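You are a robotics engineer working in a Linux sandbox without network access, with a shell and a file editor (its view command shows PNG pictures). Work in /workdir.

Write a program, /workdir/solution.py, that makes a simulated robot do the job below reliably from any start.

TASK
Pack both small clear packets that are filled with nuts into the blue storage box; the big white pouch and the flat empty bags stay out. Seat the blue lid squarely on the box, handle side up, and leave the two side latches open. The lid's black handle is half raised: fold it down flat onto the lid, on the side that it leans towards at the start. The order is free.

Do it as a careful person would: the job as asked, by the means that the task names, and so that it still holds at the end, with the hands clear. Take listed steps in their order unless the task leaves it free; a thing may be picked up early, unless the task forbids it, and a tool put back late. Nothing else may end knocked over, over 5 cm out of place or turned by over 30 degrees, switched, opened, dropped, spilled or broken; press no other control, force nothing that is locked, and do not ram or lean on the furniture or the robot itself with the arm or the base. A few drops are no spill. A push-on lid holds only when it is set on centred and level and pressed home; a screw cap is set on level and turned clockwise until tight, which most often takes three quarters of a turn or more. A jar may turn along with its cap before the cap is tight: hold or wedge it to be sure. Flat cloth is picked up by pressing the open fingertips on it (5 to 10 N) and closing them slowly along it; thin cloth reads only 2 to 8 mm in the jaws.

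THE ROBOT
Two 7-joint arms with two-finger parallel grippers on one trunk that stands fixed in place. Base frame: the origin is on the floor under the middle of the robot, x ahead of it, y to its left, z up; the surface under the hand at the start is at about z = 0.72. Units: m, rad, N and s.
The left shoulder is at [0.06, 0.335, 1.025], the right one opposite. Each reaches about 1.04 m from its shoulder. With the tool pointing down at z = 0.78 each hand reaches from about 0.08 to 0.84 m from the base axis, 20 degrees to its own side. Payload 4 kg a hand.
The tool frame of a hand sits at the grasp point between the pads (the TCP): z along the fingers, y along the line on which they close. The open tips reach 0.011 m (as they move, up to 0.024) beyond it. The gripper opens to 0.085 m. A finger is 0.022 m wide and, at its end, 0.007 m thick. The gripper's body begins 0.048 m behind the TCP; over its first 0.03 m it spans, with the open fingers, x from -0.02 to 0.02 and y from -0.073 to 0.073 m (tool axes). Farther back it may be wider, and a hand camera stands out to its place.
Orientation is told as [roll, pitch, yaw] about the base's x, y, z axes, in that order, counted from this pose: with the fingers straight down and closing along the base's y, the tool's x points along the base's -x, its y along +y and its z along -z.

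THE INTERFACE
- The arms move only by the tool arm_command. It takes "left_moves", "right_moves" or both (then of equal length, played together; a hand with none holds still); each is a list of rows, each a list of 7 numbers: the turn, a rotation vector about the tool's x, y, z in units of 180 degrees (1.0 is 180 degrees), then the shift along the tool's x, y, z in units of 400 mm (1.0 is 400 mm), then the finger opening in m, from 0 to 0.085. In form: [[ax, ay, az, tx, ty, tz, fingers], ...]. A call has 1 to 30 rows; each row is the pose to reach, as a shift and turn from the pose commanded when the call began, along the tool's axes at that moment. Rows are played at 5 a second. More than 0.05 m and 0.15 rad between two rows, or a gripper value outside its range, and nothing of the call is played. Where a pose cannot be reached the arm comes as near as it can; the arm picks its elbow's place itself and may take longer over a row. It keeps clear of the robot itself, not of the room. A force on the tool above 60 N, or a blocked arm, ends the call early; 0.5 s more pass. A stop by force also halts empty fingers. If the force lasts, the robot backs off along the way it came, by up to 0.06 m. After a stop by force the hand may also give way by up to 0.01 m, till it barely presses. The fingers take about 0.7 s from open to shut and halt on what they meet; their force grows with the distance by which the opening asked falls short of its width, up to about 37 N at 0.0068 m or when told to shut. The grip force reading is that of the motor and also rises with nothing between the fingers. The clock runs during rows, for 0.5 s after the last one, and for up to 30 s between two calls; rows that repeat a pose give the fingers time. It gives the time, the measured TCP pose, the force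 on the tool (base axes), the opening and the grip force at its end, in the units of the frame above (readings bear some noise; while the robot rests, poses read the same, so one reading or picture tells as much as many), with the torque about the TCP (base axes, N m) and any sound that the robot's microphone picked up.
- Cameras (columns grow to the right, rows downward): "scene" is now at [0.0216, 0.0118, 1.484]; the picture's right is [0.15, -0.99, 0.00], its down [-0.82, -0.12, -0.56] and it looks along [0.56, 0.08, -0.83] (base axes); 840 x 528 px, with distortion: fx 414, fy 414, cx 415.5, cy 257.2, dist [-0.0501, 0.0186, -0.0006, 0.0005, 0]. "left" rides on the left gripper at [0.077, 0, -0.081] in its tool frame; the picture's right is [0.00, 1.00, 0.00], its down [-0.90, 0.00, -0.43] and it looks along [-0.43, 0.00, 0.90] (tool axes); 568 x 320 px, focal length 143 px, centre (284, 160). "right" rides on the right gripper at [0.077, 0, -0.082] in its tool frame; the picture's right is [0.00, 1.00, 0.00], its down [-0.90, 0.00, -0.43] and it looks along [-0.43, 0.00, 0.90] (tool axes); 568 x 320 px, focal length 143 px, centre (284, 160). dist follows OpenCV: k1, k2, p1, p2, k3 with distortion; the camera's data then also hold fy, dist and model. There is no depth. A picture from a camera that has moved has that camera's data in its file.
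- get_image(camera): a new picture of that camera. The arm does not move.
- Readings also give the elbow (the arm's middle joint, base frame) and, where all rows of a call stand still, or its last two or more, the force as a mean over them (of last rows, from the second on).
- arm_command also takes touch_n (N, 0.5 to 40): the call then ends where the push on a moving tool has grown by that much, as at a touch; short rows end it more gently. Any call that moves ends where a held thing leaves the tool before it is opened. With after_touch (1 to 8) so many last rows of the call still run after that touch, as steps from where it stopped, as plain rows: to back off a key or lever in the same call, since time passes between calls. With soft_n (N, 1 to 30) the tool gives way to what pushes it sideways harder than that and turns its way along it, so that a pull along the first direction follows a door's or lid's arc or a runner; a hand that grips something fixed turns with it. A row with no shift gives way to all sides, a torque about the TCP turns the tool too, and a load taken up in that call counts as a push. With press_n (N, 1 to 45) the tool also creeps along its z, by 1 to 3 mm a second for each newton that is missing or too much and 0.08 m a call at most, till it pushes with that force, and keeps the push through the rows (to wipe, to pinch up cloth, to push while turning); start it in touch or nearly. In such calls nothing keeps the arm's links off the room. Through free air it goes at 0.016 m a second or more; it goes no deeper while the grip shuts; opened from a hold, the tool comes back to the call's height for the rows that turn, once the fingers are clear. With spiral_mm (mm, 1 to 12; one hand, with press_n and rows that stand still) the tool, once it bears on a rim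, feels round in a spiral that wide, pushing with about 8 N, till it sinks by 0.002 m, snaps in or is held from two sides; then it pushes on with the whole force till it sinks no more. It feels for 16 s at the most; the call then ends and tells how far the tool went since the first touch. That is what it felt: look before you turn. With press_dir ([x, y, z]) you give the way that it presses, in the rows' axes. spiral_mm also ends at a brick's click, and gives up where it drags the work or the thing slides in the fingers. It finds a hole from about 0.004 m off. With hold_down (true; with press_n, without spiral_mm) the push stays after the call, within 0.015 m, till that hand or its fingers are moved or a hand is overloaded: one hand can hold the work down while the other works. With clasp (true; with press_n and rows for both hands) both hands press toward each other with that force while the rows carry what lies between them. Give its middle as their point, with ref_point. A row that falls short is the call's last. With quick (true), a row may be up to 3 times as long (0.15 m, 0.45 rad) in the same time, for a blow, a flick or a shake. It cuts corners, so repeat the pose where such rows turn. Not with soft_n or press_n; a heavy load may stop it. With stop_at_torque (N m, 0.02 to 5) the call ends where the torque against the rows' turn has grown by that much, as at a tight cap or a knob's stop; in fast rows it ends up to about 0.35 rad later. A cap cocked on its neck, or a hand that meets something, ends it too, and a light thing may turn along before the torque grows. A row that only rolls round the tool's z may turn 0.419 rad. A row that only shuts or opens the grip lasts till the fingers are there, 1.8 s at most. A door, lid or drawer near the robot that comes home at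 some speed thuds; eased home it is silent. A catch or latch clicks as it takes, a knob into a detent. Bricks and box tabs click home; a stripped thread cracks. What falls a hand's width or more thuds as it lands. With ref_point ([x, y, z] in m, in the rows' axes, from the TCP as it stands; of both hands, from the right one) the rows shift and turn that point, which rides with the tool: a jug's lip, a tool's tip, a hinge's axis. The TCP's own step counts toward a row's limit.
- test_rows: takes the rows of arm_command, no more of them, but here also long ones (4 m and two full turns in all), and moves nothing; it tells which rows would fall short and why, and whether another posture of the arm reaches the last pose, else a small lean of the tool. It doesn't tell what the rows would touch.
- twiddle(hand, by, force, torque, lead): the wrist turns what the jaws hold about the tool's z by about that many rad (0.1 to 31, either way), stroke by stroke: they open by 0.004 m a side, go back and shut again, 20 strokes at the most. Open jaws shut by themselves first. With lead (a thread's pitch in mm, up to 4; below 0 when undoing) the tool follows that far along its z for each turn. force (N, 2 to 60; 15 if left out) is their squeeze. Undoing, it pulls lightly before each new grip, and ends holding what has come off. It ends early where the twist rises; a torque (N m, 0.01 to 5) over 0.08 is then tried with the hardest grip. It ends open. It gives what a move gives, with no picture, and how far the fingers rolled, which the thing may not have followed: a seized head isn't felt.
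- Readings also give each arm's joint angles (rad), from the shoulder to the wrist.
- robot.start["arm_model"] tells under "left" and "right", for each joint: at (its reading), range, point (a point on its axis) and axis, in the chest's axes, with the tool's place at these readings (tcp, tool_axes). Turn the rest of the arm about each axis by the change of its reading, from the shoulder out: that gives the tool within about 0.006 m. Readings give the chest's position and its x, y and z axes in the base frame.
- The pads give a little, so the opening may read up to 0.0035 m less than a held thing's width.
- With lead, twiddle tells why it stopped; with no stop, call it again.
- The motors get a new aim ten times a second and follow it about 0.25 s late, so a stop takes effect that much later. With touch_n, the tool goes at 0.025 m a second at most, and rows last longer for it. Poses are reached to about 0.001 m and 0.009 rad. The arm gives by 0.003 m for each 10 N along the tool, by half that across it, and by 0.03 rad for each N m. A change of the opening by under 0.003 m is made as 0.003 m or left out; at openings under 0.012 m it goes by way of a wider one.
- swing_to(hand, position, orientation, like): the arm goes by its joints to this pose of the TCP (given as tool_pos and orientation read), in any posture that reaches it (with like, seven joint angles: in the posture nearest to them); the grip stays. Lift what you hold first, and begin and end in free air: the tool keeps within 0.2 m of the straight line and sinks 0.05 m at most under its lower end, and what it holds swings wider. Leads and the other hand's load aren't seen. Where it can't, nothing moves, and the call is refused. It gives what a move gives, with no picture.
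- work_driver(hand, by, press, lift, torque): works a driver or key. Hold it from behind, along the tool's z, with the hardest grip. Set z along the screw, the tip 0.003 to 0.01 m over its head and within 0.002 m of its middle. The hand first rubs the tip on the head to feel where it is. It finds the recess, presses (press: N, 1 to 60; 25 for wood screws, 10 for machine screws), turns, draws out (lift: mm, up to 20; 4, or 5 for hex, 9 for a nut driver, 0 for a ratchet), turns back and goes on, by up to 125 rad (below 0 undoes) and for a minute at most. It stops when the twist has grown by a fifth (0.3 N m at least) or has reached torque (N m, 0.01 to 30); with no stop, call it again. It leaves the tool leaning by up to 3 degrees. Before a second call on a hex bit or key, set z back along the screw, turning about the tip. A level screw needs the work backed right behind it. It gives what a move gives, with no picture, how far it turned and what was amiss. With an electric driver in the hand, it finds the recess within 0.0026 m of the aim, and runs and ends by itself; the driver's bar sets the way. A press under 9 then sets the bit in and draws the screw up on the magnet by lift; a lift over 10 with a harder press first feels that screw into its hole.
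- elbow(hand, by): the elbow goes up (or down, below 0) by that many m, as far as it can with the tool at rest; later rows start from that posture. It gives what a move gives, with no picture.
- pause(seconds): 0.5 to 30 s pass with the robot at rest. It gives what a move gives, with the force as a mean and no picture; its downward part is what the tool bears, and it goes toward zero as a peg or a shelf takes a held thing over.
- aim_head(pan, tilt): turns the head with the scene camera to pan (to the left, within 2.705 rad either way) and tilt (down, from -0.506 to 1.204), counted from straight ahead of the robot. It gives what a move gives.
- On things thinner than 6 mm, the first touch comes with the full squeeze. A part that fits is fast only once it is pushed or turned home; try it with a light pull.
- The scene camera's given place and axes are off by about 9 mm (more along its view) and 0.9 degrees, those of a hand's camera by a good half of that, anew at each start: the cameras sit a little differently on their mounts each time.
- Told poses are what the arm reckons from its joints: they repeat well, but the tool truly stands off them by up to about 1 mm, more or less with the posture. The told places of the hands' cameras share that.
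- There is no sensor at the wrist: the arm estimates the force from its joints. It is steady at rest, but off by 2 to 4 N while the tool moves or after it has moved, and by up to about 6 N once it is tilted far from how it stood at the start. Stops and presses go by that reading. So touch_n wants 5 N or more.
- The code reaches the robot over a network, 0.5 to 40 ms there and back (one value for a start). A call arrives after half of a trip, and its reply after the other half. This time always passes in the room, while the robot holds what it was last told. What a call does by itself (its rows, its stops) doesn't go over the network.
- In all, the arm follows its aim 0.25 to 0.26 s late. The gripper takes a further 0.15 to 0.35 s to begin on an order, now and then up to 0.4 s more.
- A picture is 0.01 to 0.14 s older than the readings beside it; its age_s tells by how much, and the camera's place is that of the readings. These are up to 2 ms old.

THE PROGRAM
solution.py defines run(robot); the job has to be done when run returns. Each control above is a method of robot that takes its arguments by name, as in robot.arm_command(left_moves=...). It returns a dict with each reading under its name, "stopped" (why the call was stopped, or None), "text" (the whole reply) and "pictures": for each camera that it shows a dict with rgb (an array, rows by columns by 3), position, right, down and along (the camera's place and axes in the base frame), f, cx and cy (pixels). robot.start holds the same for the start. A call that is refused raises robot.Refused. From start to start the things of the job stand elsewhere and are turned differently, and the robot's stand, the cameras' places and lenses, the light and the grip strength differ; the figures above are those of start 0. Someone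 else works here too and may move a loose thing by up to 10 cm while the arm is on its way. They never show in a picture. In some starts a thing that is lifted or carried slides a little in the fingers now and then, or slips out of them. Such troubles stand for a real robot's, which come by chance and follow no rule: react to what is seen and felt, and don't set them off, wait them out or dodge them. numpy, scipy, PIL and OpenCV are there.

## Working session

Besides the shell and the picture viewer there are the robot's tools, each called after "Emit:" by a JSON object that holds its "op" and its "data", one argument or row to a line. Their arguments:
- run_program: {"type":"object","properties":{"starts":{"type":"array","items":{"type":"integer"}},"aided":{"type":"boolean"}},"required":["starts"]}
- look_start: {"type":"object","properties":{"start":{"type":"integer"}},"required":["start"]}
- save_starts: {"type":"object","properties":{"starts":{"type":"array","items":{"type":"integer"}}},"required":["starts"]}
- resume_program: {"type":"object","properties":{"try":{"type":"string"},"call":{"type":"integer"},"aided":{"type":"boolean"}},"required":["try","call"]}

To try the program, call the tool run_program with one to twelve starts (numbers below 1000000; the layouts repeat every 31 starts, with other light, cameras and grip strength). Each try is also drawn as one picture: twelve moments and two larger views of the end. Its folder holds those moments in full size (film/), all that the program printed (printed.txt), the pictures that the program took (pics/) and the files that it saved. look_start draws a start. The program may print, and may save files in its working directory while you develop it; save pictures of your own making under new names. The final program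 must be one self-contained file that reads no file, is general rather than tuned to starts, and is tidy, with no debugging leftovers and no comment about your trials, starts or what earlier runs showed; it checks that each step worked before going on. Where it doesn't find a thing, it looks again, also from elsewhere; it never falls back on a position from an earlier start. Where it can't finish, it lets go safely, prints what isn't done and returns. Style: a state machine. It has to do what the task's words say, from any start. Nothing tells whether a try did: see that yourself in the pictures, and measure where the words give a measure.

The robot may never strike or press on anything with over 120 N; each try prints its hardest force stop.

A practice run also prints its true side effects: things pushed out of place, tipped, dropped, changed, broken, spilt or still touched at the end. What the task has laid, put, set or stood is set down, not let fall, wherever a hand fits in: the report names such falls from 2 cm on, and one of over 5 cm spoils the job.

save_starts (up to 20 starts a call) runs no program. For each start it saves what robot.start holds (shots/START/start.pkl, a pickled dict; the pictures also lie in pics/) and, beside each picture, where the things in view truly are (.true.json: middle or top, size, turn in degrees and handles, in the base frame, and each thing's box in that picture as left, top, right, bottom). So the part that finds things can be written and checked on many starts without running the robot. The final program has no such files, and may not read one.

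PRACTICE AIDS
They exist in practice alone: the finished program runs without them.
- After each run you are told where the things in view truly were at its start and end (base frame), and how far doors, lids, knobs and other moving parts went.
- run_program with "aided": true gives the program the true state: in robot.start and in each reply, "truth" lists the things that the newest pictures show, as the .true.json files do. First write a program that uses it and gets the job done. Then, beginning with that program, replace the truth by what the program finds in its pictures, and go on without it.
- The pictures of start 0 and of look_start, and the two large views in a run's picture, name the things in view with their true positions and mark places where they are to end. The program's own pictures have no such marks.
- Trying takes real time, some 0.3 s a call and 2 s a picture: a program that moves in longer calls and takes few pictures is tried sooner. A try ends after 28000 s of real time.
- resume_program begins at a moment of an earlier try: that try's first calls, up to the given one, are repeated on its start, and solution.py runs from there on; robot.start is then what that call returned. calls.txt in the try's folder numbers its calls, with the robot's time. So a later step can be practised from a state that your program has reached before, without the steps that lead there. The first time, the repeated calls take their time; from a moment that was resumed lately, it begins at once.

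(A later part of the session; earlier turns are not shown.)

```bash
cd /workdir; sed -n '/PICK_LID/,$p' runs/016_start44/log.txt | cut -c1-190 | head -150
```

```text
#55 t=126 PICK_LID handle 56/54.8 [[0.774, 0.164, 0.734], [0.774, 0.145, 0.751]]
   plan right cost 0.92 grip (0.913 -0.091 0.7722 y134.2 t35.0) to (0.405 0.110 0.7200 y90.0 t0.0)
   #57 right lid sup 0.95 (0.927 -0.073 0.7217 y140.5 t0.2) err -2.0 -2.8 1.7 y0.5
   #59 right lid sup 0.95 (0.926 -0.073 0.7218 y140.4 t0.3) err -3.2 -3.1 1.8 y0.4
   #61 right lid sup 1.00 (0.928 -0.073 0.7205 y140.4 t0.2) err -1.3 -3.4 0.5 y0.4
   plan right cost 0.92 grip (0.912 -0.091 0.7722 y134.1 t34.8) to (0.405 0.110 0.7200 y89.9 t0.0)
   #63 right lid sup 0.77 (0.927 -0.073 0.7204 y140.4 t0.3) err -1.5 -3.2 0.4 y0.4
   #65 right (0.910 -0.091 0.7706 y134.0 t34.5) F=[-0.9 -2.2  0.2] w=0.0302 g=0.0 stop=
   #66 right (0.910 -0.091 0.7698 y134.5 t34.3) F=[-0.7 -1.6  1.6] w=0.0094 g=40.0 stop=
   #67 right (0.920 -0.111 0.7998 y134.5 t34.3) F=[-1.9 -1.5 -0.2] w=0.0094 g=39.7 stop=
   #68 right (0.911 -0.114 0.8887 y134.5 t34.3) F=[-0.1 -0.2  0.1] w=0.0000 g=28.6 stop=in row 5 (right hand): the held thing left the tool; the commanded pose is now the measured one
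PICK_LID: the right hand did not arrive: stopped in row 5 (right hand): the held thing left the tool; the commanded pose is now the measured one
#68 t=153 RECOVER handle 56/88.3 [[0.774, 0.164, 0.734], [0.774, 0.145, 0.751]]
#68 t=153 SURVEY handle 56/88.3 [[0.774, 0.164, 0.734], [0.774, 0.145, 0.751]]
   #69 right (0.330 -0.470 1.0199 y38.8 t0.1) F=[-1.   0.8  1.1] w=0.0000 g=28.7 stop=
   #70 scene lid sup 0.95 (0.903 -0.126 0.7202 y134.0 t0.1) err -0.6 -3.7 0.2 y0.0
   #70 scene box sup 0.90 (0.780 0.162 0.7196 y89.9 t0.0) err -0.2 -0.4 -0.4 y-0.1
   #70 find_packets []
#70 t=159 PICK_LID handle 88/88.3 [[0.774, 0.164, 0.734], [0.774, 0.145, 0.751]]
   plan right cost 0.78 grip (0.900 -0.127 0.7784 y127.4 t30.0) to (0.410 0.115 0.7200 y89.9 t0.0)
   #72 right lid sup 0.95 (0.903 -0.125 0.7202 y134.0 t0.2) err -0.9 -3.1 0.2 y-0.0
   #74 right lid sup 0.95 (0.903 -0.126 0.7189 y133.9 t0.4) err -1.1 -3.6 -1.1 y-0.1
   #76 right lid sup 1.00 (0.903 -0.125 0.7188 y133.9 t0.2) err -0.8 -3.5 -1.2 y-0.1
   plan right cost 0.79 grip (0.900 -0.127 0.7770 y127.3 t29.8) to (0.410 0.115 0.7200 y89.9 t0.0)
   #78 right lid sup 0.68 (0.903 -0.125 0.7188 y133.9 t0.2) err -0.5 -3.0 -1.2 y-0.1
   #80 right (0.900 -0.126 0.7772 y127.7 t29.7) F=[-1.5 -1.4  0.9] w=0.0302 g=0.0 stop=
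   #81 right (0.900 -0.126 0.7771 y127.7 t29.7) F=[-1.8 -1.9  0.8] w=0.0094 g=39.2 stop=
   #82 right (0.901 -0.126 0.8066 y127.7 t29.7) F=[-1.7 -0.5 -0.6] w=0.0094 g=39.7 stop=
   #83 right (0.887 -0.130 0.9590 y127.7 t29.7) F=[ 1.7 -1.9 -0.8] w=0.0094 g=39.5 stop=
   #84 right lid sup 0.43 (0.886 -0.128 0.8998 y133.8 t2.4) err -4.8 -1.6 -2.2 y-0.2
#84 t=189 REST_LID handle 89/86.5 [[0.774, 0.164, 0.734], [0.774, 0.145, 0.751]]
   #85 right (0.413 0.114 0.9592 y84.2 t27.9) F=[-0.6 -0.2  0.7] w=0.0094 g=40.3 stop=
   #86 right lid sup 0.34 (0.406 0.121 0.8991 y89.6 t2.0) err -8.6 8.1 -1.9 y-0.4
   #87 right (0.419 0.108 0.8396 y84.8 t26.0) F=[-1.3 -0.3  1.2] w=0.0094 g=39.7 stop=
   #88 right (0.418 0.107 0.7804 y84.9 t25.6) F=[-0.5 -0.8  4.3] w=0.0094 g=39.7 stop=
#90 t=202 SURVEY handle 89/91.2 [[0.774, 0.164, 0.734], [0.774, 0.145, 0.751]]
   #92 scene lid sup 1.00 (0.415 0.109 0.7235 y89.7 t0.4) err -4.8 -0.7 3.5 y-0.3
   #92 scene box sup 0.85 (0.780 0.162 0.7195 y89.8 t0.0) err -0.3 -0.2 -0.5 y-0.2
   #92 find_packets []
#92 t=208 PICK_LID handle 90/91.2 [[0.774, 0.164, 0.734], [0.774, 0.145, 0.751]]
   plan left cost 0.23 grip (0.415 0.110 0.7823 y-90.8 t9.6) to (0.780 0.162 0.8325 y89.8 t0.0)
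   #94 left lid sup 0.88 (0.419 0.110 0.7210 y89.7 t0.3) err -1.2 0.1 1.0 y-0.3
   #96 left lid sup 0.93 (0.419 0.110 0.7213 y89.7 t0.2) err -0.8 -0.1 1.3 y-0.3
   #98 left lid sup 0.99 (0.419 0.110 0.7215 y89.6 t0.2) err -0.7 0.0 1.5 y-0.4
   plan left cost 0.24 grip (0.419 0.110 0.7804 y-90.9 t9.9) to (0.780 0.162 0.8324 y89.8 t0.0)
   #100 left lid sup 0.80 (0.419 0.110 0.7212 y89.6 t0.2) err -0.7 0.2 1.2 y-0.4
   #102 left (0.419 0.111 0.7801 y-90.8 t9.9) F=[ 0.5 -0.5  0.8] w=0.0299 g=0.0 stop=
   #103 left (0.419 0.111 0.7801 y-90.8 t9.9) F=[ 0.4 -0.7  1.3] w=0.0094 g=40.1 stop=
   #104 left (0.420 0.111 0.8107 y-90.8 t9.9) F=[ 0.6  0.4 -3.4] w=0.0094 g=39.9 stop=
   #105 left (0.420 0.111 0.9593 y-90.8 t9.9) F=[ 0.5  0.2 -1.9] w=0.0094 g=39.8 stop=
   #106 left lid sup 0.52 (0.420 0.110 0.8990 y89.6 t0.9) err 0.0 -0.2 0.0 y-0.4
#106 t=232 SEAT_LID handle 91/93.1 [[0.774, 0.164, 0.734], [0.774, 0.145, 0.751]]
   #107 left (0.771 0.163 0.9584 y-90.9 t9.1) F=[-0.4  0.  -1.1] w=0.0094 g=40.3 stop=
   #108 left lid sup 0.56 (0.771 0.161 0.8967 y89.3 t0.9) err -0.4 -1.5 -1.3 y0.3
   #109 left (0.781 0.164 0.9120 y-90.3 t8.1) F=[ 0.2 -0.4 -1.1] w=0.0094 g=39.6 stop=
   #110 left lid sup 0.56 (0.781 0.162 0.8514 y89.7 t0.9) err 0.8 -1.1 -0.6 y-0.3
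   #111 scene lid sup 0.61 (0.781 0.162 0.8513 y89.8 t0.9) err 0.7 -1.0 -0.7 y-0.2
   #112 left (0.780 0.164 0.9110 y-90.3 t8.4) F=[ 0.5 -1.4 -0.7] w=0.0094 g=39.3 stop=
   #113 left lid sup 0.59 (0.780 0.162 0.8503 y89.8 t0.5) err 0.9 -1.6 -0.7 y-0.2
   #114 scene lid sup 0.60 (0.780 0.162 0.8503 y89.8 t0.5) err 0.8 -0.6 -0.7 y-0.2
   #115 left (0.780 0.163 0.8926 y-90.4 t9.1) F=[-0.1 -0.5  1.8] w=0.0094 g=39.4 stop=
   #116 left lid sup 0.57 (0.781 0.161 0.8321 y89.7 t0.7) err 0.5 -0.8 -0.9 y-0.3
#118 t=243 CHECK_LID handle 91/93.2 []
   #120 left lid sup 0.73 (0.779 0.162 0.8332 y89.7 t0.5) err -0.5 -0.5 0.2 y-0.3
   #122 left lid sup 0.84 (0.779 0.161 0.8331 y89.7 t0.3) err -0.7 -0.9 0.1 y-0.3
   #124 left lid sup 0.75 (0.780 0.162 0.8327 y89.6 t0.1) err -0.4 -0.3 -0.3 y-0.4
#124 t=250 FOLD_HANDLE handle 94/93.2 []
   #125 left (0.736 0.157 0.9646 y15.9 t7.1) F=[1.  0.4 0.2] w=0.0000 g=28.8 stop=
   #126 left (0.781 0.162 0.9357 y-14.1 t10.4) F=[ 0.2 -1.2  0.1] w=0.0000 g=29.8 stop=
   #127 left (0.741 0.163 0.8754 y-14.1 t9.9) F=[ 1.  -0.4  0.9] w=0.0000 g=29.3 stop=
   #128 left (0.741 0.163 0.9152 y-14.1 t9.9) F=[ 0.7 -0.4 -0.7] w=0.0000 g=28.9 stop=
#128 t=259 CHECK_LID handle 94/93.2 []
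   #130 left lid sup 0.76 (0.779 0.162 0.8326 y89.8 t0.4) err -0.5 -0.0 -0.4 y-0.2
   #132 left lid sup 0.84 (0.779 0.162 0.8324 y89.7 t0.3) err -0.7 -0.5 -0.6 y-0.3
   #134 left lid sup 0.77 (0.779 0.161 0.8324 y89.6 t0.2) err -0.9 -0.7 -0.6 y-0.4
#134 t=268 FOLD_HANDLE handle 94/93.2 []
   #135 left (0.736 0.157 0.9631 y15.7 t7.2) F=[0.2 1.1 0.2] w=0.0000 g=30.3 stop=
   #136 left (0.780 0.162 0.9358 y-14.3 t10.0) F=[1.4 0.2 0. ] w=0.0000 g=30.0 stop=
   #137 left (0.741 0.162 0.8714 y-14.2 t10.0) F=[ 0.5 -1.6  0.8] w=0.0000 g=30.4 stop=
   #138 left (0.741 0.162 0.9119 y-14.2 t10.1) F=[-0.1 -0.1 -0.7] w=0.0000 g=30.1 stop=
#138 t=277 CHECK_LID handle 94/93.4 []
   #140 left lid sup 0.76 (0.779 0.161 0.8332 y89.7 t0.3) err -0.6 -0.5 0.2 y-0.3
   #142 left lid sup 0.85 (0.779 0.161 0.8331 y89.7 t0.2) err -0.7 -1.0 0.1 y-0.3
   #144 left lid sup 0.77 (0.779 0.161 0.8330 y89.6 t0.2) err -1.0 -0.8 -0.0 y-0.4
#144 t=286 FOLD_HANDLE handle 94/93.4 []
   #145 left (0.735 0.156 0.9644 y15.7 t7.3) F=[ 0.9 -0.3  1. ] w=0.0000 g=31.6 stop=
   #146 left (0.781 0.162 0.9357 y-14.0 t10.2) F=[ 1.3 -0.3  1. ] w=0.0000 g=31.8 stop=
   #147 left (0.740 0.161 0.8695 y-14.5 t9.8) F=[ 0.4 -0.4  2.1] w=0.0000 g=32.3 stop=
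   #148 left (0.740 0.162 0.9099 y-14.5 t9.9) F=[ 0.3 -0.4 -0.9] w=0.0000 g=32.2 stop=
#148 t=295 CHECK_LID handle 94/93.4 []
   #150 left lid sup 0.76 (0.780 0.162 0.8333 y89.7 t0.3) err -0.3 -0.3 0.3 y-0.3
   #152 left lid sup 0.84 (0.779 0.161 0.8331 y89.6 t0.2) err -0.6 -0.8 0.1 y-0.4
   #154 left lid sup 0.77 (0.779 0.161 0.8332 y89.6 t0.1) err -0.6 -0.7 0.2 y-0.4
#154 t=304 FOLD_HANDLE handle 94/93.4 []
   #155 left (0.736 0.157 0.9652 y15.7 t7.3) F=[0.3 0.  0.5] w=0.0000 g=32.3 stop=
   #156 left (0.780 0.161 0.9360 y-14.2 t10.4) F=[ 0.1 -0.4 -1.6] w=0.0000 g=32.3 stop=
   #157 left (0.741 0.161 0.8684 y-14.2 t10.0) F=[ 1.3 -0.3  3. ] w=0.0000 g=29.8 stop=
   #158 left (0.741 0.162 0.9064 y-14.2 t9.9) F=[-0.4 -0.5 -1.9] w=0.0000 g=32.3 stop=
#158 t=314 CHECK_LID handle 94/93.4 []
   #160 left lid sup 0.75 (0.779 0.161 0.8340 y89.6 t0.3) err -0.5 -0.5 1.0 y-0.4
   #162 left lid sup 0.84 (0.779 0.161 0.8338 y89.6 t0.2) err -0.5 -1.1 0.8 y-0.4
   #164 left lid sup 0.75 (0.779 0.161 0.8338 y89.5 t0.1) err -0.6 -0.7 0.8 y-0.5
#164 t=324 FOLD_HANDLE handle 94/93.4 []
   #165 left (0.736 0.155 0.9651 y15.9 t7.2) F=[0.7 0.8 0.6] w=0.0000 g=32.6 stop=
   #166 left (0.781 0.162 0.9369 y-14.2 t10.3) F=[ 1.1  0.5 -0.9] w=0.0000 g=32.0 stop=
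   #167 left (0.742 0.161 0.8683 y-14.2 t9.8) F=[-0.7  0.3  5.8] w=0.0000 g=29.8 stop=
   #168 left (0.742 0.163 0.9037 y-14.2 t9.7) F=[-0.3  0.2 -1.1] w=0.0000 g=32.6 stop=
#168 t=335 CHECK_LID handle 94/93.4 []
   #170 left lid sup 0.73 (0.780 0.162 0.8333 y89.6 t0.3) err -0.8 -0.1 0.3 y-0.4
   #172 left lid sup 0.84 (0.780 0.161 0.8334 y89.6 t0.2) err -0.9 -0.5 0.4 y-0.4
   #174 left lid sup 0.77 (0.781 0.161 0.8334 y89.5 t0.1) err -0.4 -0.6 0.4 y-0.5
#174 t=345 FOLD_HANDLE handle 94/93.4 []
   #175 left (0.737 0.157 0.9644 y16.2 t7.2) F=[ 0.5 -0.2  0.4] w=0.0000 g=32.3 stop=
   #176 left (0.782 0.162 0.9352 y-14.1 t10.1) F=[ 0.3 -0.7  0.1] w=0.0000 g=32.1 stop=
   #177 left (0.743 0.162 0.8682 y-14.0 t10.3) F=[-1.1  1.1  8.8] w=0.0000 g=30.0 stop=
   #178 left (0.742 0.162 0.9018 y-14.0 t10.2) F=[ 2.5 -0.4 -1.1] w=0.0000 g=31.6 stop=
#178 t=355 CHECK_LID handle 94/93.4 []
CHECK_LID: the left hand did not arrive: it fell short
#180 t=358 RECOVER handle 94/93.4 []
#180 t=358 SURVEY handle 94/93.4 []
   #182 scene lid sup 0.61 (0.779 0.161 0.8327 y89.9 t0.3) err -1.5 -0.8 -0.3 y-0.1
   #182 find_packets []
#182 t=362 CHECK_LID handle 93/93.4 []
CHECK_LID: the left hand did not arrive: it fell short
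#184 t=368 RECOVER handle 93/93.4 []
#184 t=368 SURVEY handle 93/93.4 []
   #186 scene lid sup 0.59 (0.779 0.161 0.8328 y89.9 t0.3) err -1.8 -1.3 -0.2 y-0.1
   #186 find_packets []
#186 t=370 CHECK_LID handle 94/93.4 []
CHECK_LID: the left hand did not arrive: it fell short
#188 t=376 RECOVER handle 94/93.4 []
#188 t=376 SURVEY handle 94/93.4 []
   #190 scene lid sup 0.61 (0.779 0.161 0.8332 y90.0 t0.5) err -2.1 -0.9 0.2 y-0.0
   #190 find_packets []
#190 t=378 CHECK_LID handle 93/93.4 []
CHECK_LID: the left hand did not arrive: it fell short
#192 t=384 GIVE_UP handle 93/93.4 []
Not done: handle not folded
```

View /workdir/runs/016_start44/film.png

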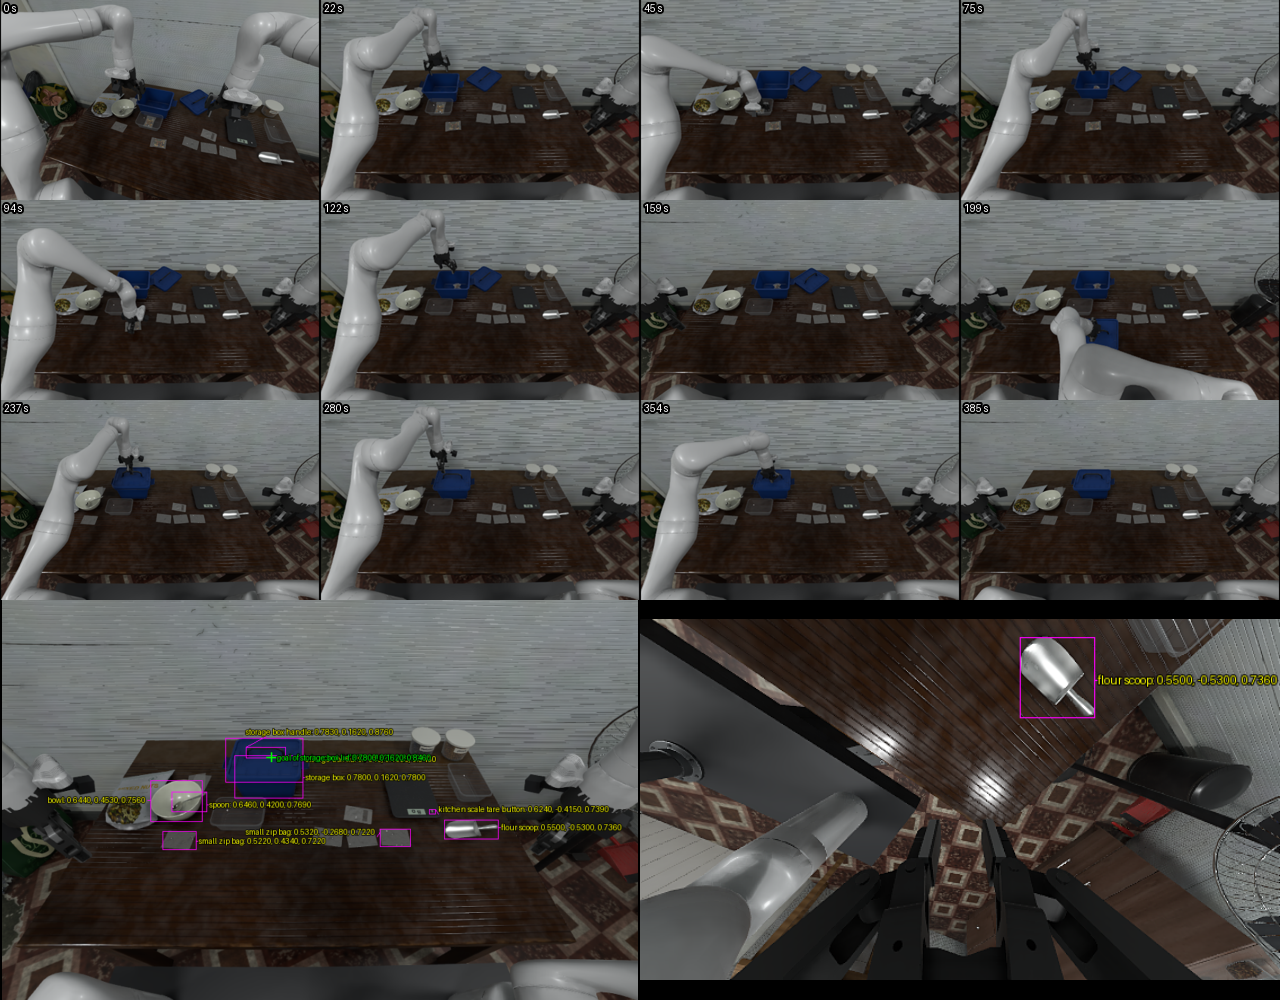

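```bash
cd /workdir; f(){ sed -n '/PICK_LID/,$p' runs/016_start$1/log.txt | sed 's/ \[\[.*//' | cut -c1-170; }; f 32 | head -60; echo ...; f 32 | grep "^#" | tr '\n' ';' | cut -c1-1800; echo; f 32 | tail -22
```

```text
#54 t=115 PICK_LID handle 54/54.8
   plan right cost 0.74 grip (0.909 -0.209 0.7723 y88.3 t29.5) to (0.410 0.005 0.7200 y98.0 t0.0)
   #56 right lid sup 0.98 (0.934 -0.210 0.7209 y83.6 t0.4) err -0.2 -1.2 0.9 y-0.4
   #58 right lid sup 1.00 (0.933 -0.209 0.7205 y83.6 t0.5) err -1.0 0.1 0.5 y-0.4
   #60 right lid sup 1.00 (0.934 -0.209 0.7199 y83.6 t0.4) err 0.1 -0.1 -0.1 y-0.4
   plan right cost 0.74 grip (0.911 -0.208 0.7719 y88.2 t29.7) to (0.410 0.005 0.7200 y98.0 t0.0)
   #62 right lid sup 0.83 (0.934 -0.209 0.7197 y83.6 t0.4) err -0.1 -0.1 -0.3 y-0.4
   #64 right (0.911 -0.206 0.7709 y88.2 t29.7) F=[ 0.2  1.  -2.7] w=0.0305 g=0.0 stop=
   #65 right (0.911 -0.208 0.7712 y88.2 t29.8) F=[ 0.4  0.7 -1.6] w=0.0091 g=22.2 stop=
   #66 right (0.911 -0.217 0.8013 y88.2 t29.8) F=[ 0.  -0.9 -2.9] w=0.0091 g=21.6 stop=
   #67 right (0.901 -0.218 0.9500 y88.3 t29.8) F=[ 1.9  0.4 -4.1] w=0.0000 g=15.9 stop=in row 8 (right hand): the held thing left the tool; the commanded pose is now the 
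PICK_LID: the right hand did not arrive: stopped in row 8 (right hand): the held thing left the tool; the commanded pose is now the measured one
#67 t=142 RECOVER handle 56/96.4
#67 t=142 SURVEY handle 56/96.4
   #68 right (0.330 -0.470 1.0208 y39.1 t0.3) F=[-0.6  1.  -1.2] w=0.0000 g=15.6 stop=
   #69 scene lid sup 1.00 (0.913 -0.220 0.7198 y83.8 t0.4) err 0.1 -0.1 -0.2 y0.8
   #69 scene box sup 0.92 (0.810 0.095 0.7204 y-82.0 t0.0) err -0.2 -0.6 0.4 y-0.0
   #69 find_packets [('(0.770 0.486 0.7400 y150.0 t0.0)', 0.4)]
#69 t=147 PICK_LID handle 95/96.4
   plan right cost 0.76 grip (0.914 -0.221 0.7779 y88.4 t29.7) to (0.415 0.005 0.7200 y98.0 t0.0)
   #71 right lid sup 0.98 (0.913 -0.220 0.7199 y83.5 t0.3) err 0.0 0.4 -0.1 y0.5
   #73 right lid sup 1.00 (0.913 -0.219 0.7195 y83.5 t0.3) err -0.1 0.6 -0.5 y0.5
   #75 right lid sup 1.00 (0.913 -0.219 0.7197 y83.5 t0.3) err -0.4 0.7 -0.3 y0.5
   plan right cost 0.76 grip (0.914 -0.221 0.7776 y88.2 t29.8) to (0.415 0.005 0.7200 y98.0 t0.0)
   #77 right lid sup 0.79 (0.913 -0.219 0.7198 y83.5 t0.2) err -0.3 0.7 -0.2 y0.5
   #79 right (0.914 -0.221 0.7759 y88.2 t29.9) F=[ 0.6  0.8 -1.7] w=0.0295 g=0.0 stop=
   #80 right (0.914 -0.221 0.7750 y88.1 t29.3) F=[-0.8 -0.1 -3.5] w=0.0091 g=21.8 stop=
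   #81 right (0.914 -0.221 0.8054 y88.1 t29.3) F=[-0.2 -0.5 -5. ] w=0.0091 g=21.3 stop=
   #82 right (0.898 -0.223 0.9560 y88.1 t29.3) F=[-0.5 -0.9 -1.8] w=0.0091 g=21.6 stop=
   #83 right lid sup 0.66 (0.897 -0.221 0.9004 y82.9 t0.6) err 1.4 1.0 -1.6 y-0.1
#83 t=174 REST_LID handle 97/95.1
   #84 right (0.415 0.004 0.9514 y103.5 t29.6) F=[-0.1  0.7 -5.3] w=0.0091 g=22.0 stop=
   #85 right lid sup 0.59 (0.418 0.005 0.8933 y98.2 t0.7) err 1.8 0.4 -0.7 y0.2
   #86 right (0.413 0.004 0.8384 y102.9 t29.4) F=[ 3.  -1.  -2.6] w=0.0091 g=21.6 stop=
   #87 right (0.414 0.004 0.7790 y103.3 t29.4) F=[ 1.4 -0.6 -0.5] w=0.0091 g=22.0 stop=
#89 t=188 SURVEY handle 97/94.3
   #91 scene lid sup 1.00 (0.413 0.005 0.7234 y98.3 t0.4) err -0.7 -0.2 1.4 y0.3
   #91 scene box sup 0.92 (0.810 0.095 0.7204 y-82.0 t0.1) err -0.1 -0.5 0.4 y-0.0
   #91 find_packets [('(0.770 0.486 0.7400 y150.0 t0.0)', 0.4)]
#91 t=192 PICK_LID handle 92/94.3
   plan left cost 0.38 grip (0.413 0.006 0.7820 y-85.1 t19.9) to (0.810 0.095 0.8334 y98.0 t0.1)
   #93 left lid sup 0.95 (0.414 0.004 0.7229 y98.2 t0.5) err 0.0 -0.7 0.9 y0.2
   #95 left lid sup 1.00 (0.414 0.004 0.7229 y98.2 t0.4) err -0.1 -0.6 0.9 y0.2
   #97 left lid sup 1.00 (0.414 0.004 0.7229 y98.2 t0.5) err -0.3 -0.6 0.9 y0.2
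   plan left cost 0.38 grip (0.414 0.006 0.7815 y-85.3 t20.5) to (0.810 0.095 0.8334 y98.0 t0.1)
   #99 left lid sup 0.83 (0.414 0.004 0.7228 y98.2 t0.5) err -0.3 -1.5 0.8 y0.2
   #101 left (0.414 0.006 0.7812 y-85.3 t20.7) F=[-0.2  0.9  0.1] w=0.0305 g=0.0 stop=
   #102 left (0.414 0.006 0.7812 y-85.3 t20.7) F=[-0.1  0.9  0.2] w=0.0091 g=21.8 stop=
   #103 left (0.414 0.006 0.8115 y-85.3 t20.7) F=[-0.1 -0.2 -1.5] w=0.0091 g=21.9 stop=
   #104 left (0.415 0.005 0.9582 y-85.3 t20.7) F=[ 1.2  1.7 -1.3] w=0.0091 g=21.8 stop=
   #105 left lid sup 0.71 (0.415 0.004 0.8990 y98.2 t1.0) err -0.0 -1.4 0.0 y0.2
#105 t=216 SEAT_LID handle 94/94.4
   #106 left (0.811 0.096 0.9566 y-85.4 t19.7) F=[-0.3  0.9 -1.3] w=0.0091 g=21.5 stop=
   #107 left lid sup 0.70 (0.810 0.094 0.8964 y97.8 t0.5) err 0.0 -1.3 -0.6 y-0.2
   #108 left (0.812 0.098 0.9130 y-85.2 t19.0) F=[0.3 0.3 0.2] w=0.0091 g=21.2 stop=
   #109 left lid sup 0.65 (0.810 0.096 0.8532 y97.8 t0.4) err 0.0 -0.8 0.2 y-0.2
   #110 scene lid sup 0.59 (0.810 0.096 0.8532 y97.8 t0.4) err -0.0 -1.6 0.2 y-0.2
   #111 left (0.811 0.097 0.9110 y-85.3 t19.6) F=[-0.4  0.8  0. ] w=0.0091 g=21.7 stop=
   #112 left lid sup 0.64 (0.813 0.095 0.8463 y97.6 t1.7) err 0.8 -1.8 0.3 y-0.4
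   #113 scene lid sup 0.59 (0.813 0.095 0.8463 y97.6 t1.7) err 0.8 -1.7 0.3 y-0.4
...
#54 t=115 PICK_LID handle 54/54.8;#67 t=142 RECOVER handle 56/96.4;#67 t=142 SURVEY handle 56/96.4;#69 t=147 PICK_LID handle 95/96.4;#83 t=174 REST_LID handle 97/95.1;#89 t=188 SURVEY handle 97/94.3;#91 t=192 PICK_LID handle 92/94.3;#105 t=216 SEAT_LID handle 94/94.4;#123 t=229 CHECK_LID handle 94/94.1 [];#129 t=236 FOLD_HANDLE handle 95/94.1 [];#133 t=246 CHECK_LID handle 95/93.2 [];#139 t=255 FOLD_HANDLE handle 94/93.2 [];#143 t=264 CHECK_LID handle 94/92.8 [];#149 t=274 FOLD_HANDLE handle 94/92.8 [];#153 t=284 CHECK_LID handle 94/92.8 [];#159 t=294 FOLD_HANDLE handle 94/92.8 [];#163 t=304 CHECK_LID handle 94/92.8 [];#169 t=314 FOLD_HANDLE handle 94/92.8 [];#173 t=325 CHECK_LID handle 94/91.9 [];#179 t=336 FOLD_HANDLE handle 93/91.9 [];#183 t=346 CHECK_LID handle 93/91.3 [];#189 t=356 FOLD_HANDLE handle 92/91.3 [];#193 t=366 CHECK_LID handle 92/89.4 [];#199 t=375 FOLD_HANDLE handle 90/89.4 [];#203 t=385 CHECK_LID handle 90/89.4 [];#209 t=394 FOLD_HANDLE handle 90/89.4 [];#214 t=406 CHECK_LID handle 90/88.0 [];#220 t=415 FOLD_HANDLE handle 89/88.0 [];#225 t=426 CHECK_LID handle 89/88.0 [];#231 t=436 FOLD_HANDLE handle 89/88.0 [];#236 t=447 CHECK_LID handle 89/88.0 [];#242 t=456 FOLD_HANDLE handle 89/88.0 [];#247 t=468 CHECK_LID handle 89/86.4 [];#253 t=478 FOLD_HANDLE handle 87/86.4 [];#258 t=490 CHECK_LID handle 87/85.9 [];#264 t=500 FOLD_HANDLE handle 87/85.9 [];#269 t=512 CHECK_LID handle 87/85.9 [];#275 t=522 FOLD_HANDLE handle 87/85.9 [];#280 t=536 CHECK_LID handle 87/84.3 [];#286 t=545 FOLD_HANDLE handle 86/84.3 [];#291 t=559 CHECK_LID handle 86/-0.0 [];

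   #273 left lid sup 0.90 (0.813 0.093 0.8337 y98.0 t0.3) err -0.8 0.1 0.7 y-0.0
   #275 left lid sup 0.80 (0.813 0.093 0.8334 y98.0 t0.2) err -0.7 0.0 0.4 y-0.0
#275 t=522 FOLD_HANDLE handle 87/85.9 []
   #276 left (0.759 0.095 0.9612 y11.8 t12.3) F=[ 0.  -0.4 -0.7] w=0.0000 g=17.4 stop=
   #277 left (0.809 0.094 0.9370 y-19.0 t17.4) F=[ 0.9  1.7 -0.1] w=0.0000 g=17.5 stop=
   #278 left (0.776 0.089 0.8701 y-18.9 t18.9) F=[-2.4  0.5  1.5] w=0.0000 g=12.1 stop=in row 29 (left hand): TOUCH; the commanded pose now lies on the row's line, as far
   #279 left (0.777 0.088 0.8701 y-19.1 t18.6) F=[-1.9  1.9  3.5] w=0.0000 g=11.8 stop=in row 8 (left hand): TOUCH; the commanded pose now lies on the row's line, as far 
   #280 left (0.777 0.089 0.9084 y-19.1 t18.7) F=[-0.6 -0.2 -1.1] w=0.0000 g=18.5 stop=
#280 t=536 CHECK_LID handle 87/84.3 []
   #282 left lid sup 0.74 (0.815 0.092 0.8330 y97.9 t0.4) err -0.7 -0.7 -0.0 y-0.1
   #284 left lid sup 0.91 (0.815 0.092 0.8329 y97.9 t0.1) err -1.0 -1.0 -0.1 y-0.1
   #286 left lid sup 0.81 (0.815 0.092 0.8327 y97.9 t0.2) err -0.8 -1.0 -0.3 y-0.1
#286 t=545 FOLD_HANDLE handle 86/84.3 []
   #287 left (0.761 0.093 0.9613 y11.6 t12.3) F=[ 0.1  0.4 -1. ] w=0.0000 g=17.1 stop=
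   #288 left (0.810 0.093 0.9351 y-19.1 t17.8) F=[-0.4  1.2 -0.3] w=0.0000 g=17.4 stop=
   #289 left (0.781 0.087 0.8742 y-19.3 t20.1) F=[-0.5  0.4  2.5] w=0.0000 g=16.9 stop=in row 28 (left hand): TOUCH; the commanded pose now lies on the row's line, as far
   #290 left (0.781 0.086 0.8724 y-19.4 t20.5) F=[-0.8  1.9  1.9] w=0.0000 g=17.3 stop=in row 9 (left hand): TOUCH; the commanded pose now lies on the row's line, as far 
   #291 left (0.781 0.087 0.9108 y-19.3 t20.3) F=[-0.3 -1.1 -0.8] w=0.0000 g=17.3 stop=
#291 t=559 CHECK_LID handle 86/-0.0 []
   #293 left lid sup 0.77 (0.834 0.092 0.8327 y98.7 t0.3) err -1.6 -0.2 -0.3 y-0.3
   #295 left lid sup 0.91 (0.835 0.092 0.8333 y98.6 t0.3) err -1.2 0.1 0.3 y-0.4
   #297 left lid sup 0.82 (0.835 0.092 0.8333 y98.6 t0.3) err -1.0 -0.0 0.3 y-0.4
```

```bash
cd /workdir; f(){ sed -n '/PICK_LID/,$p' runs/016_start$1/log.txt | sed 's/ \[\[.*//' | cut -c1-170; }; f 35 | grep -v find_packets | head -125
```

```text
#54 t=128 PICK_LID handle 56/54.7
   plan right cost 0.58 grip (0.815 -0.213 0.7726 y129.2 t10.1) to (0.420 -0.025 0.7200 y0.3 t0.0)
   #56 right lid sup 0.97 (0.832 -0.200 0.7203 y129.7 t0.5) err 1.6 -0.2 -0.7 y-0.3
   #58 right lid sup 0.95 (0.832 -0.198 0.7193 y129.7 t0.3) err 2.3 1.8 -1.7 y-0.3
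   #60 right lid sup 1.00 (0.832 -0.199 0.7195 y129.7 t0.3) err 1.6 1.4 -1.5 y-0.3
   plan right cost 0.58 grip (0.815 -0.212 0.7722 y129.0 t10.0) to (0.420 -0.025 0.7200 y0.2 t0.0)
   #62 right lid sup 0.89 (0.832 -0.198 0.7194 y129.7 t0.3) err 1.9 2.1 -1.6 y-0.3
   #64 right (0.815 -0.211 0.7707 y128.8 t10.0) F=[ 0.8 -0.9  1.7] w=0.0299 g=0.0 stop=
   #65 right (0.815 -0.211 0.7721 y128.7 t10.1) F=[ 0.3 -1.1  1.6] w=0.0092 g=36.8 stop=
   #66 right (0.815 -0.212 0.8010 y128.8 t10.0) F=[ 1.6 -0.1 -1.1] w=0.0095 g=36.9 stop=
   #67 right (0.791 -0.216 0.9527 y128.9 t9.9) F=[ 0.7 -0.9 -2. ] w=0.0095 g=37.0 stop=
PICK_LID: the lid is not in the hand as it should be
#68 t=156 RECOVER handle 56/74.3
   #69 right (0.790 -0.215 0.9539 y128.8 t10.1) F=[ 0.2 -0.2 -0.6] w=0.0095 g=37.1 stop=
   #70 right (0.792 -0.215 0.9490 y128.9 t10.0) F=[ 0.4 -0.9  0.6] w=0.0095 g=37.2 stop=
   #71 right (0.812 -0.212 0.8024 y128.8 t10.0) F=[0.6 0.9 0. ] w=0.0095 g=37.4 stop=
   #72 right (0.814 -0.211 0.7887 y128.5 t10.4) F=[ 1.  -0.3 -0.2] w=0.0095 g=36.8 stop=in row 4 (right hand): TOUCH; the commanded pose now lies on the row's line, as fa
   #73 right (0.814 -0.211 0.7882 y128.4 t10.6) F=[ 0.3 -0.4  0.9] w=0.0095 g=36.7 stop=in row 2 (right hand): TOUCH; the commanded pose now lies on the row's line, as fa
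#75 t=169 SURVEY handle 56/73.9
   #77 scene lid sup 1.00 (0.821 -0.201 0.7239 y129.5 t0.4) err -0.9 2.8 2.9 y0.5
   #77 scene box sup 1.00 (0.870 0.104 0.7195 y0.2 t0.2) err -0.0 0.8 -0.5 y0.2
#77 t=174 PICK_LID handle 73/73.9
   plan right cost 0.56 grip (0.812 -0.208 0.7813 y-51.3 t10.0) to (0.425 -0.015 0.7200 y-179.8 t0.0)
   #79 right lid sup 0.99 (0.823 -0.202 0.7191 y129.4 t0.5) err 0.8 2.0 -1.9 y0.4
   #81 right lid sup 0.95 (0.823 -0.202 0.7192 y129.4 t0.7) err 0.8 2.1 -1.8 y0.4
   #83 right lid sup 1.00 (0.823 -0.202 0.7191 y129.4 t0.7) err 0.9 1.9 -1.9 y0.4
   plan right cost 0.57 grip (0.814 -0.208 0.7766 y-51.4 t9.7) to (0.425 -0.015 0.7200 y-179.8 t0.0)
   #85 right lid sup 0.86 (0.823 -0.202 0.7190 y129.5 t0.7) err 1.2 1.7 -2.0 y0.5
   #87 right (0.814 -0.207 0.7741 y-51.3 t9.3) F=[-0.5  0.4  1. ] w=0.0299 g=0.1 stop=
   #88 right (0.814 -0.207 0.7743 y-51.3 t9.3) F=[-0.3  0.3  0.9] w=0.0092 g=36.9 stop=
   #89 right (0.814 -0.208 0.8047 y-51.3 t9.3) F=[ 0.2 -0.5 -1. ] w=0.0092 g=36.7 stop=
   #90 right (0.800 -0.210 0.8712 y-51.3 t9.3) F=[0.9 0.4 0.2] w=0.0000 g=29.3 stop=in row 4 (right hand): the held thing left the tool; the commanded pose is now the mea
PICK_LID: the right hand did not arrive: stopped in row 4 (right hand): the held thing left the tool; the commanded pose is now the measured one
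#90 t=197 RECOVER handle 74/78.3
#90 t=197 SURVEY handle 74/78.3
   #91 right (0.330 -0.470 1.0203 y39.2 t0.2) F=[1.8 1.8 1.7] w=0.0000 g=28.8 stop=
   #92 scene lid sup 1.00 (0.806 -0.217 0.7193 y127.2 t0.7) err 2.2 1.6 -2.7 y0.2
   #92 scene box sup 1.00 (0.870 0.104 0.7194 y0.2 t0.2) err -0.0 0.8 -0.6 y0.2
#92 t=202 PICK_LID handle 77/78.3
   plan right cost 0.55 grip (0.799 -0.222 0.7774 y-53.6 t9.9) to (0.420 -0.025 0.7200 y-179.8 t0.0)
   #94 right lid sup 0.96 (0.806 -0.217 0.7196 y127.4 t0.7) err 1.9 2.0 -2.4 y0.4
   #96 right lid sup 0.95 (0.806 -0.217 0.7191 y127.3 t0.8) err 1.6 1.8 -2.9 y0.3
   #98 right lid sup 1.00 (0.806 -0.217 0.7192 y127.3 t0.8) err 1.5 1.9 -2.8 y0.3
   plan right cost 0.55 grip (0.799 -0.221 0.7774 y-53.4 t9.8) to (0.420 -0.025 0.7200 y-179.8 t0.0)
   #100 right lid sup 0.82 (0.805 -0.217 0.7187 y127.3 t0.9) err 1.1 1.7 -3.3 y0.3
   #102 right (0.799 -0.221 0.7774 y-53.7 t10.0) F=[0.4 0.2 1.6] w=0.0303 g=0.1 stop=
   #103 right (0.799 -0.221 0.7770 y-53.7 t10.1) F=[0.4 0.3 1.8] w=0.0092 g=36.7 stop=
   #104 right (0.799 -0.221 0.8077 y-53.7 t10.1) F=[-0.1  0.  -1.2] w=0.0092 g=36.3 stop=
   #105 right (0.784 -0.223 0.9571 y-53.7 t10.0) F=[ 1.1 -0.1 -2. ] w=0.0092 g=37.0 stop=
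   #106 right lid sup 0.62 (0.791 -0.220 0.8977 y127.2 t1.3) err 1.8 0.9 -4.3 y0.2
#106 t=227 REST_LID handle 78/80.4
   #107 right (0.419 -0.033 0.9603 y-1.3 t10.8) F=[0.6 0.  0. ] w=0.0092 g=36.6 stop=
   #108 right lid sup 0.70 (0.421 -0.026 0.9009 y179.8 t0.1) err 0.6 0.9 -4.1 y-0.2
   #109 right (0.417 -0.031 0.8392 y-0.8 t11.0) F=[-0.2  0.1  1.1] w=0.0092 g=36.9 stop=
   #110 right (0.419 -0.032 0.7786 y-0.7 t10.5) F=[-0.6 -0.9  0.6] w=0.0092 g=36.6 stop=
#112 t=238 SURVEY handle 78/81.4
   #114 scene lid sup 1.00 (0.420 -0.026 0.7191 y-179.7 t0.2) err 0.1 0.3 -0.9 y0.3
   #114 scene box sup 1.00 (0.870 0.104 0.7193 y0.2 t0.2) err -0.0 0.8 -0.7 y0.2
#114 t=243 PICK_LID handle 82/81.4
   plan left cost 0.48 grip (0.417 -0.030 0.7768 y3.5 t29.8) to (0.870 0.104 0.8323 y-179.8 t0.2)
   #116 left lid sup 0.99 (0.420 -0.026 0.7193 y-179.5 t0.2) err 0.4 -0.5 -0.7 y0.5
   #118 left lid sup 1.00 (0.420 -0.026 0.7196 y-179.5 t0.2) err 0.4 -0.1 -0.4 y0.5
   #120 left lid sup 1.00 (0.420 -0.026 0.7198 y-179.5 t0.2) err -0.1 0.0 -0.2 y0.5
   plan left cost 0.48 grip (0.417 -0.031 0.7777 y3.6 t29.8) to (0.870 0.103 0.8323 y-179.8 t0.2)
   #122 left lid sup 0.77 (0.420 -0.026 0.7200 y-179.5 t0.1) err -0.1 0.2 0.0 y0.5
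   #124 left (0.417 -0.030 0.7781 y3.6 t30.0) F=[-2.  -0.9  1.4] w=0.0299 g=0.0 stop=
   #125 left (0.417 -0.030 0.7778 y3.7 t29.5) F=[-0.9 -1.   1.5] w=0.0092 g=36.4 stop=
   #126 left (0.417 -0.030 0.8082 y3.6 t29.5) F=[-2.3  0.1 -1.3] w=0.0092 g=37.0 stop=
   #127 left (0.417 -0.030 0.9574 y4.1 t29.9) F=[-1.7 -0.3 -1.1] w=0.0092 g=37.1 stop=
   #128 left lid sup 0.62 (0.420 -0.025 0.8975 y-178.5 t1.3) err 0.2 1.0 -2.5 y0.5
#128 t=266 SEAT_LID handle 82/80.6
   #129 left (0.868 0.095 0.9585 y2.1 t28.8) F=[-2.5 -0.7 -1.1] w=0.0092 g=36.7 stop=
   #130 left lid sup 0.63 (0.871 0.096 0.8962 y-179.9 t7.2) err 0.3 -0.5 -2.8 y0.1
   #131 left (0.853 0.103 0.9129 y-0.7 t24.0) F=[-2.6 -1.3  0.5] w=0.0092 g=36.3 stop=
   #132 left lid sup 0.53 (0.852 0.111 0.8512 y-179.5 t0.7) err -0.1 1.0 -2.8 y0.5
   #133 scene lid sup 0.61 (0.852 0.111 0.8509 y-179.5 t0.8) err -0.2 0.9 -3.1 y0.5
   #134 left (0.854 0.102 0.9128 y-0.9 t24.3) F=[-2.9 -1.  -0.3] w=0.0092 g=36.5 stop=
   #135 left lid sup 0.54 (0.854 0.109 0.8505 y180.0 t0.2) err -0.2 1.0 -2.5 y-0.0
   #136 scene lid sup 0.59 (0.854 0.109 0.8506 y179.9 t0.3) err -0.1 1.2 -2.4 y-0.1
   #137 left (0.854 0.101 0.9121 y-0.9 t24.4) F=[-2.6 -0.1  0. ] w=0.0092 g=36.3 stop=
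   #138 left lid sup 0.55 (0.853 0.109 0.8497 y180.0 t0.2) err -0.2 1.0 -2.3 y-0.0
   #139 scene lid sup 0.60 (0.853 0.109 0.8498 y180.0 t0.2) err -0.1 1.1 -2.2 y-0.0
   #140 left (0.854 0.101 0.9126 y-0.4 t24.3) F=[-2.3 -0.8 -0.5] w=0.0092 g=36.5 stop=
   #141 left lid sup 0.54 (0.853 0.109 0.8507 y-179.6 t0.3) err -0.1 1.0 -2.3 y0.4
   #142 scene lid sup 0.60 (0.853 0.109 0.8507 y-179.5 t0.3) err -0.0 0.9 -2.3 y0.5
   #143 left (0.858 0.101 0.8995 y-0.9 t25.1) F=[-3.6  0.3  2.1] w=0.0092 g=37.3 stop=in row 8 (left hand): TOUCH; the commanded pose now lies on the row's line, as far a
   #144 left lid sup 0.54 (0.859 0.108 0.8368 y-179.7 t1.0) err 0.6 -0.0 -3.2 y0.3
SEAT_LID: the lid did not go down over the rim
#144 t=277 RECOVER handle 82/78.8 []
   #145 left (0.848 0.105 0.9505 y-0.8 t24.7) F=[-1.8  0.  -1.5] w=0.0092 g=37.2 stop=
   #146 left (0.416 -0.031 0.9500 y3.8 t29.2) F=[-2.   0.  -0.7] w=0.0092 g=37.0 stop=
   #147 left (0.418 -0.031 0.8021 y3.7 t29.7) F=[-2.8 -0.1 -0.1] w=0.0092 g=36.7 stop=
   #148 left (0.417 -0.030 0.7806 y4.0 t29.5) F=[-2.5  0.1  2.3] w=0.0092 g=37.0 stop=in row 5 (left hand): TOUCH; the commanded pose now lies on the row's line, as far a
#150 t=296 SURVEY handle 82/85.3 []
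   #152 scene lid sup 0.99 (0.418 -0.029 0.7156 y-179.5 t1.8) err 2.2 0.4 -4.4 y-0.5
   #152 scene box sup 1.00 (0.870 0.103 0.7195 y0.2 t0.2) err -0.4 0.5 -0.5 y0.2
#152 t=300 MEASURE_BOX handle 83/85.3
   #154 left box sup 0.96 (0.870 0.104 0.7193 y0.2 t0.2) err -0.5 0.5 -0.7 y0.2
   #156 left box sup 1.00 (0.870 0.103 0.7192 y0.2 t0.2) err -0.4 0.5 -0.8 y0.2
   #158 left box sup 0.94 (0.869 0.104 0.7192 y0.2 t0.2) err -0.6 0.5 -0.8 y0.2
#158 t=313 SURVEY handle 83/85.3
   #160 scene lid sup 1.00 (0.417 -0.028 0.7160 y-179.4 t0.9) err 1.5 0.6 -4.0 y-0.4
   #160 scene box sup 1.00 (0.869 0.104 0.7192 y0.2 t0.2) err -0.6 0.5 -0.8 y0.2
#160 t=317 PICK_LID handle 85/85.3
   plan left cost 0.48 grip (0.414 -0.030 0.7740 y4.3 t30.3) to (0.870 0.103 0.8322 y-179.8 t0.2)
   #162 left lid sup 0.97 (0.416 -0.028 0.7191 y-179.3 t0.3) err -0.2 0.9 -0.9 y-0.3
   #164 left lid sup 1.00 (0.416 -0.028 0.7195 y-179.3 t0.2) err -0.1 1.2 -0.5 y-0.3
   #166 left lid sup 1.00 (0.416 -0.027 0.7197 y-179.3 t0.1) err 0.0 1.6 -0.3 y-0.3
   plan left cost 0.48 grip (0.413 -0.030 0.7777 y4.0 t30.0) to (0.870 0.103 0.8321 y-179.9 t0.2)
   #168 left lid sup 0.77 (0.416 -0.027 0.7197 y-179.3 t0.1) err 0.0 1.7 -0.3 y-0.3
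   #170 left (0.412 -0.030 0.7774 y3.7 t30.2) F=[-2.5 -1.1  1.9] w=0.0299 g=0.1 stop=
   #171 left (0.412 -0.030 0.7775 y3.7 t30.2) F=[-2.4 -0.9  2.2] w=0.0092 g=37.1 stop=
   #172 left (0.413 -0.030 0.8076 y3.7 t30.2) F=[-1.7 -1.3 -1.7] w=0.0092 g=37.0 stop=
   #173 left (0.413 -0.031 0.9586 y3.5 t30.0) F=[-2.9  0.1 -1.4] w=0.0092 g=36.6 stop=
   #174 left lid sup 0.62 (0.417 -0.030 0.8971 y-179.0 t4.0) err 0.2 -0.5 -1.9 y0.0
#174 t=340 SEAT_LID handle 85/85.0
   #175 left (0.857 0.105 0.9599 y1.2 t26.5) F=[-3.2  0.2 -0.1] w=0.0092 g=36.6 stop=
   #176 left lid sup 0.62 (0.858 0.108 0.8980 y-179.9 t0.5) err -0.5 -0.2 -3.0 y0.1
   #177 left (0.868 0.100 0.9127 y1.1 t25.9) F=[-1.9  0.3 -0.6] w=0.0092 g=37.0 stop=
   #178 left lid sup 0.55 (0.869 0.104 0.8508 y180.0 t0.4) err -0.4 1.3 -3.2 y-0.0
   #179 scene lid sup 0.44 (0.869 0.104 0.8508 y-180.0 t0.3) err -0.4 0.2 -3.2 y0.0
   #180 left (0.869 0.100 0.9131 y1.1 t25.9) F=[-3.5 -0.3 -1.5] w=0.0092 g=37.3 stop=
   #181 left lid sup 0.55 (0.870 0.104 0.8512 y-179.9 t0.4) err -0.3 1.0 -2.8 y0.1
   #182 scene lid sup 0.55 (0.870 0.104 0.8512 y-180.0 t0.3) err -0.3 1.1 -2.8 y0.0
   #183 left (0.869 0.099 0.8924 y1.4 t26.2) F=[-3.3 -0.9  1.6] w=0.0092 g=36.7 stop=
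```

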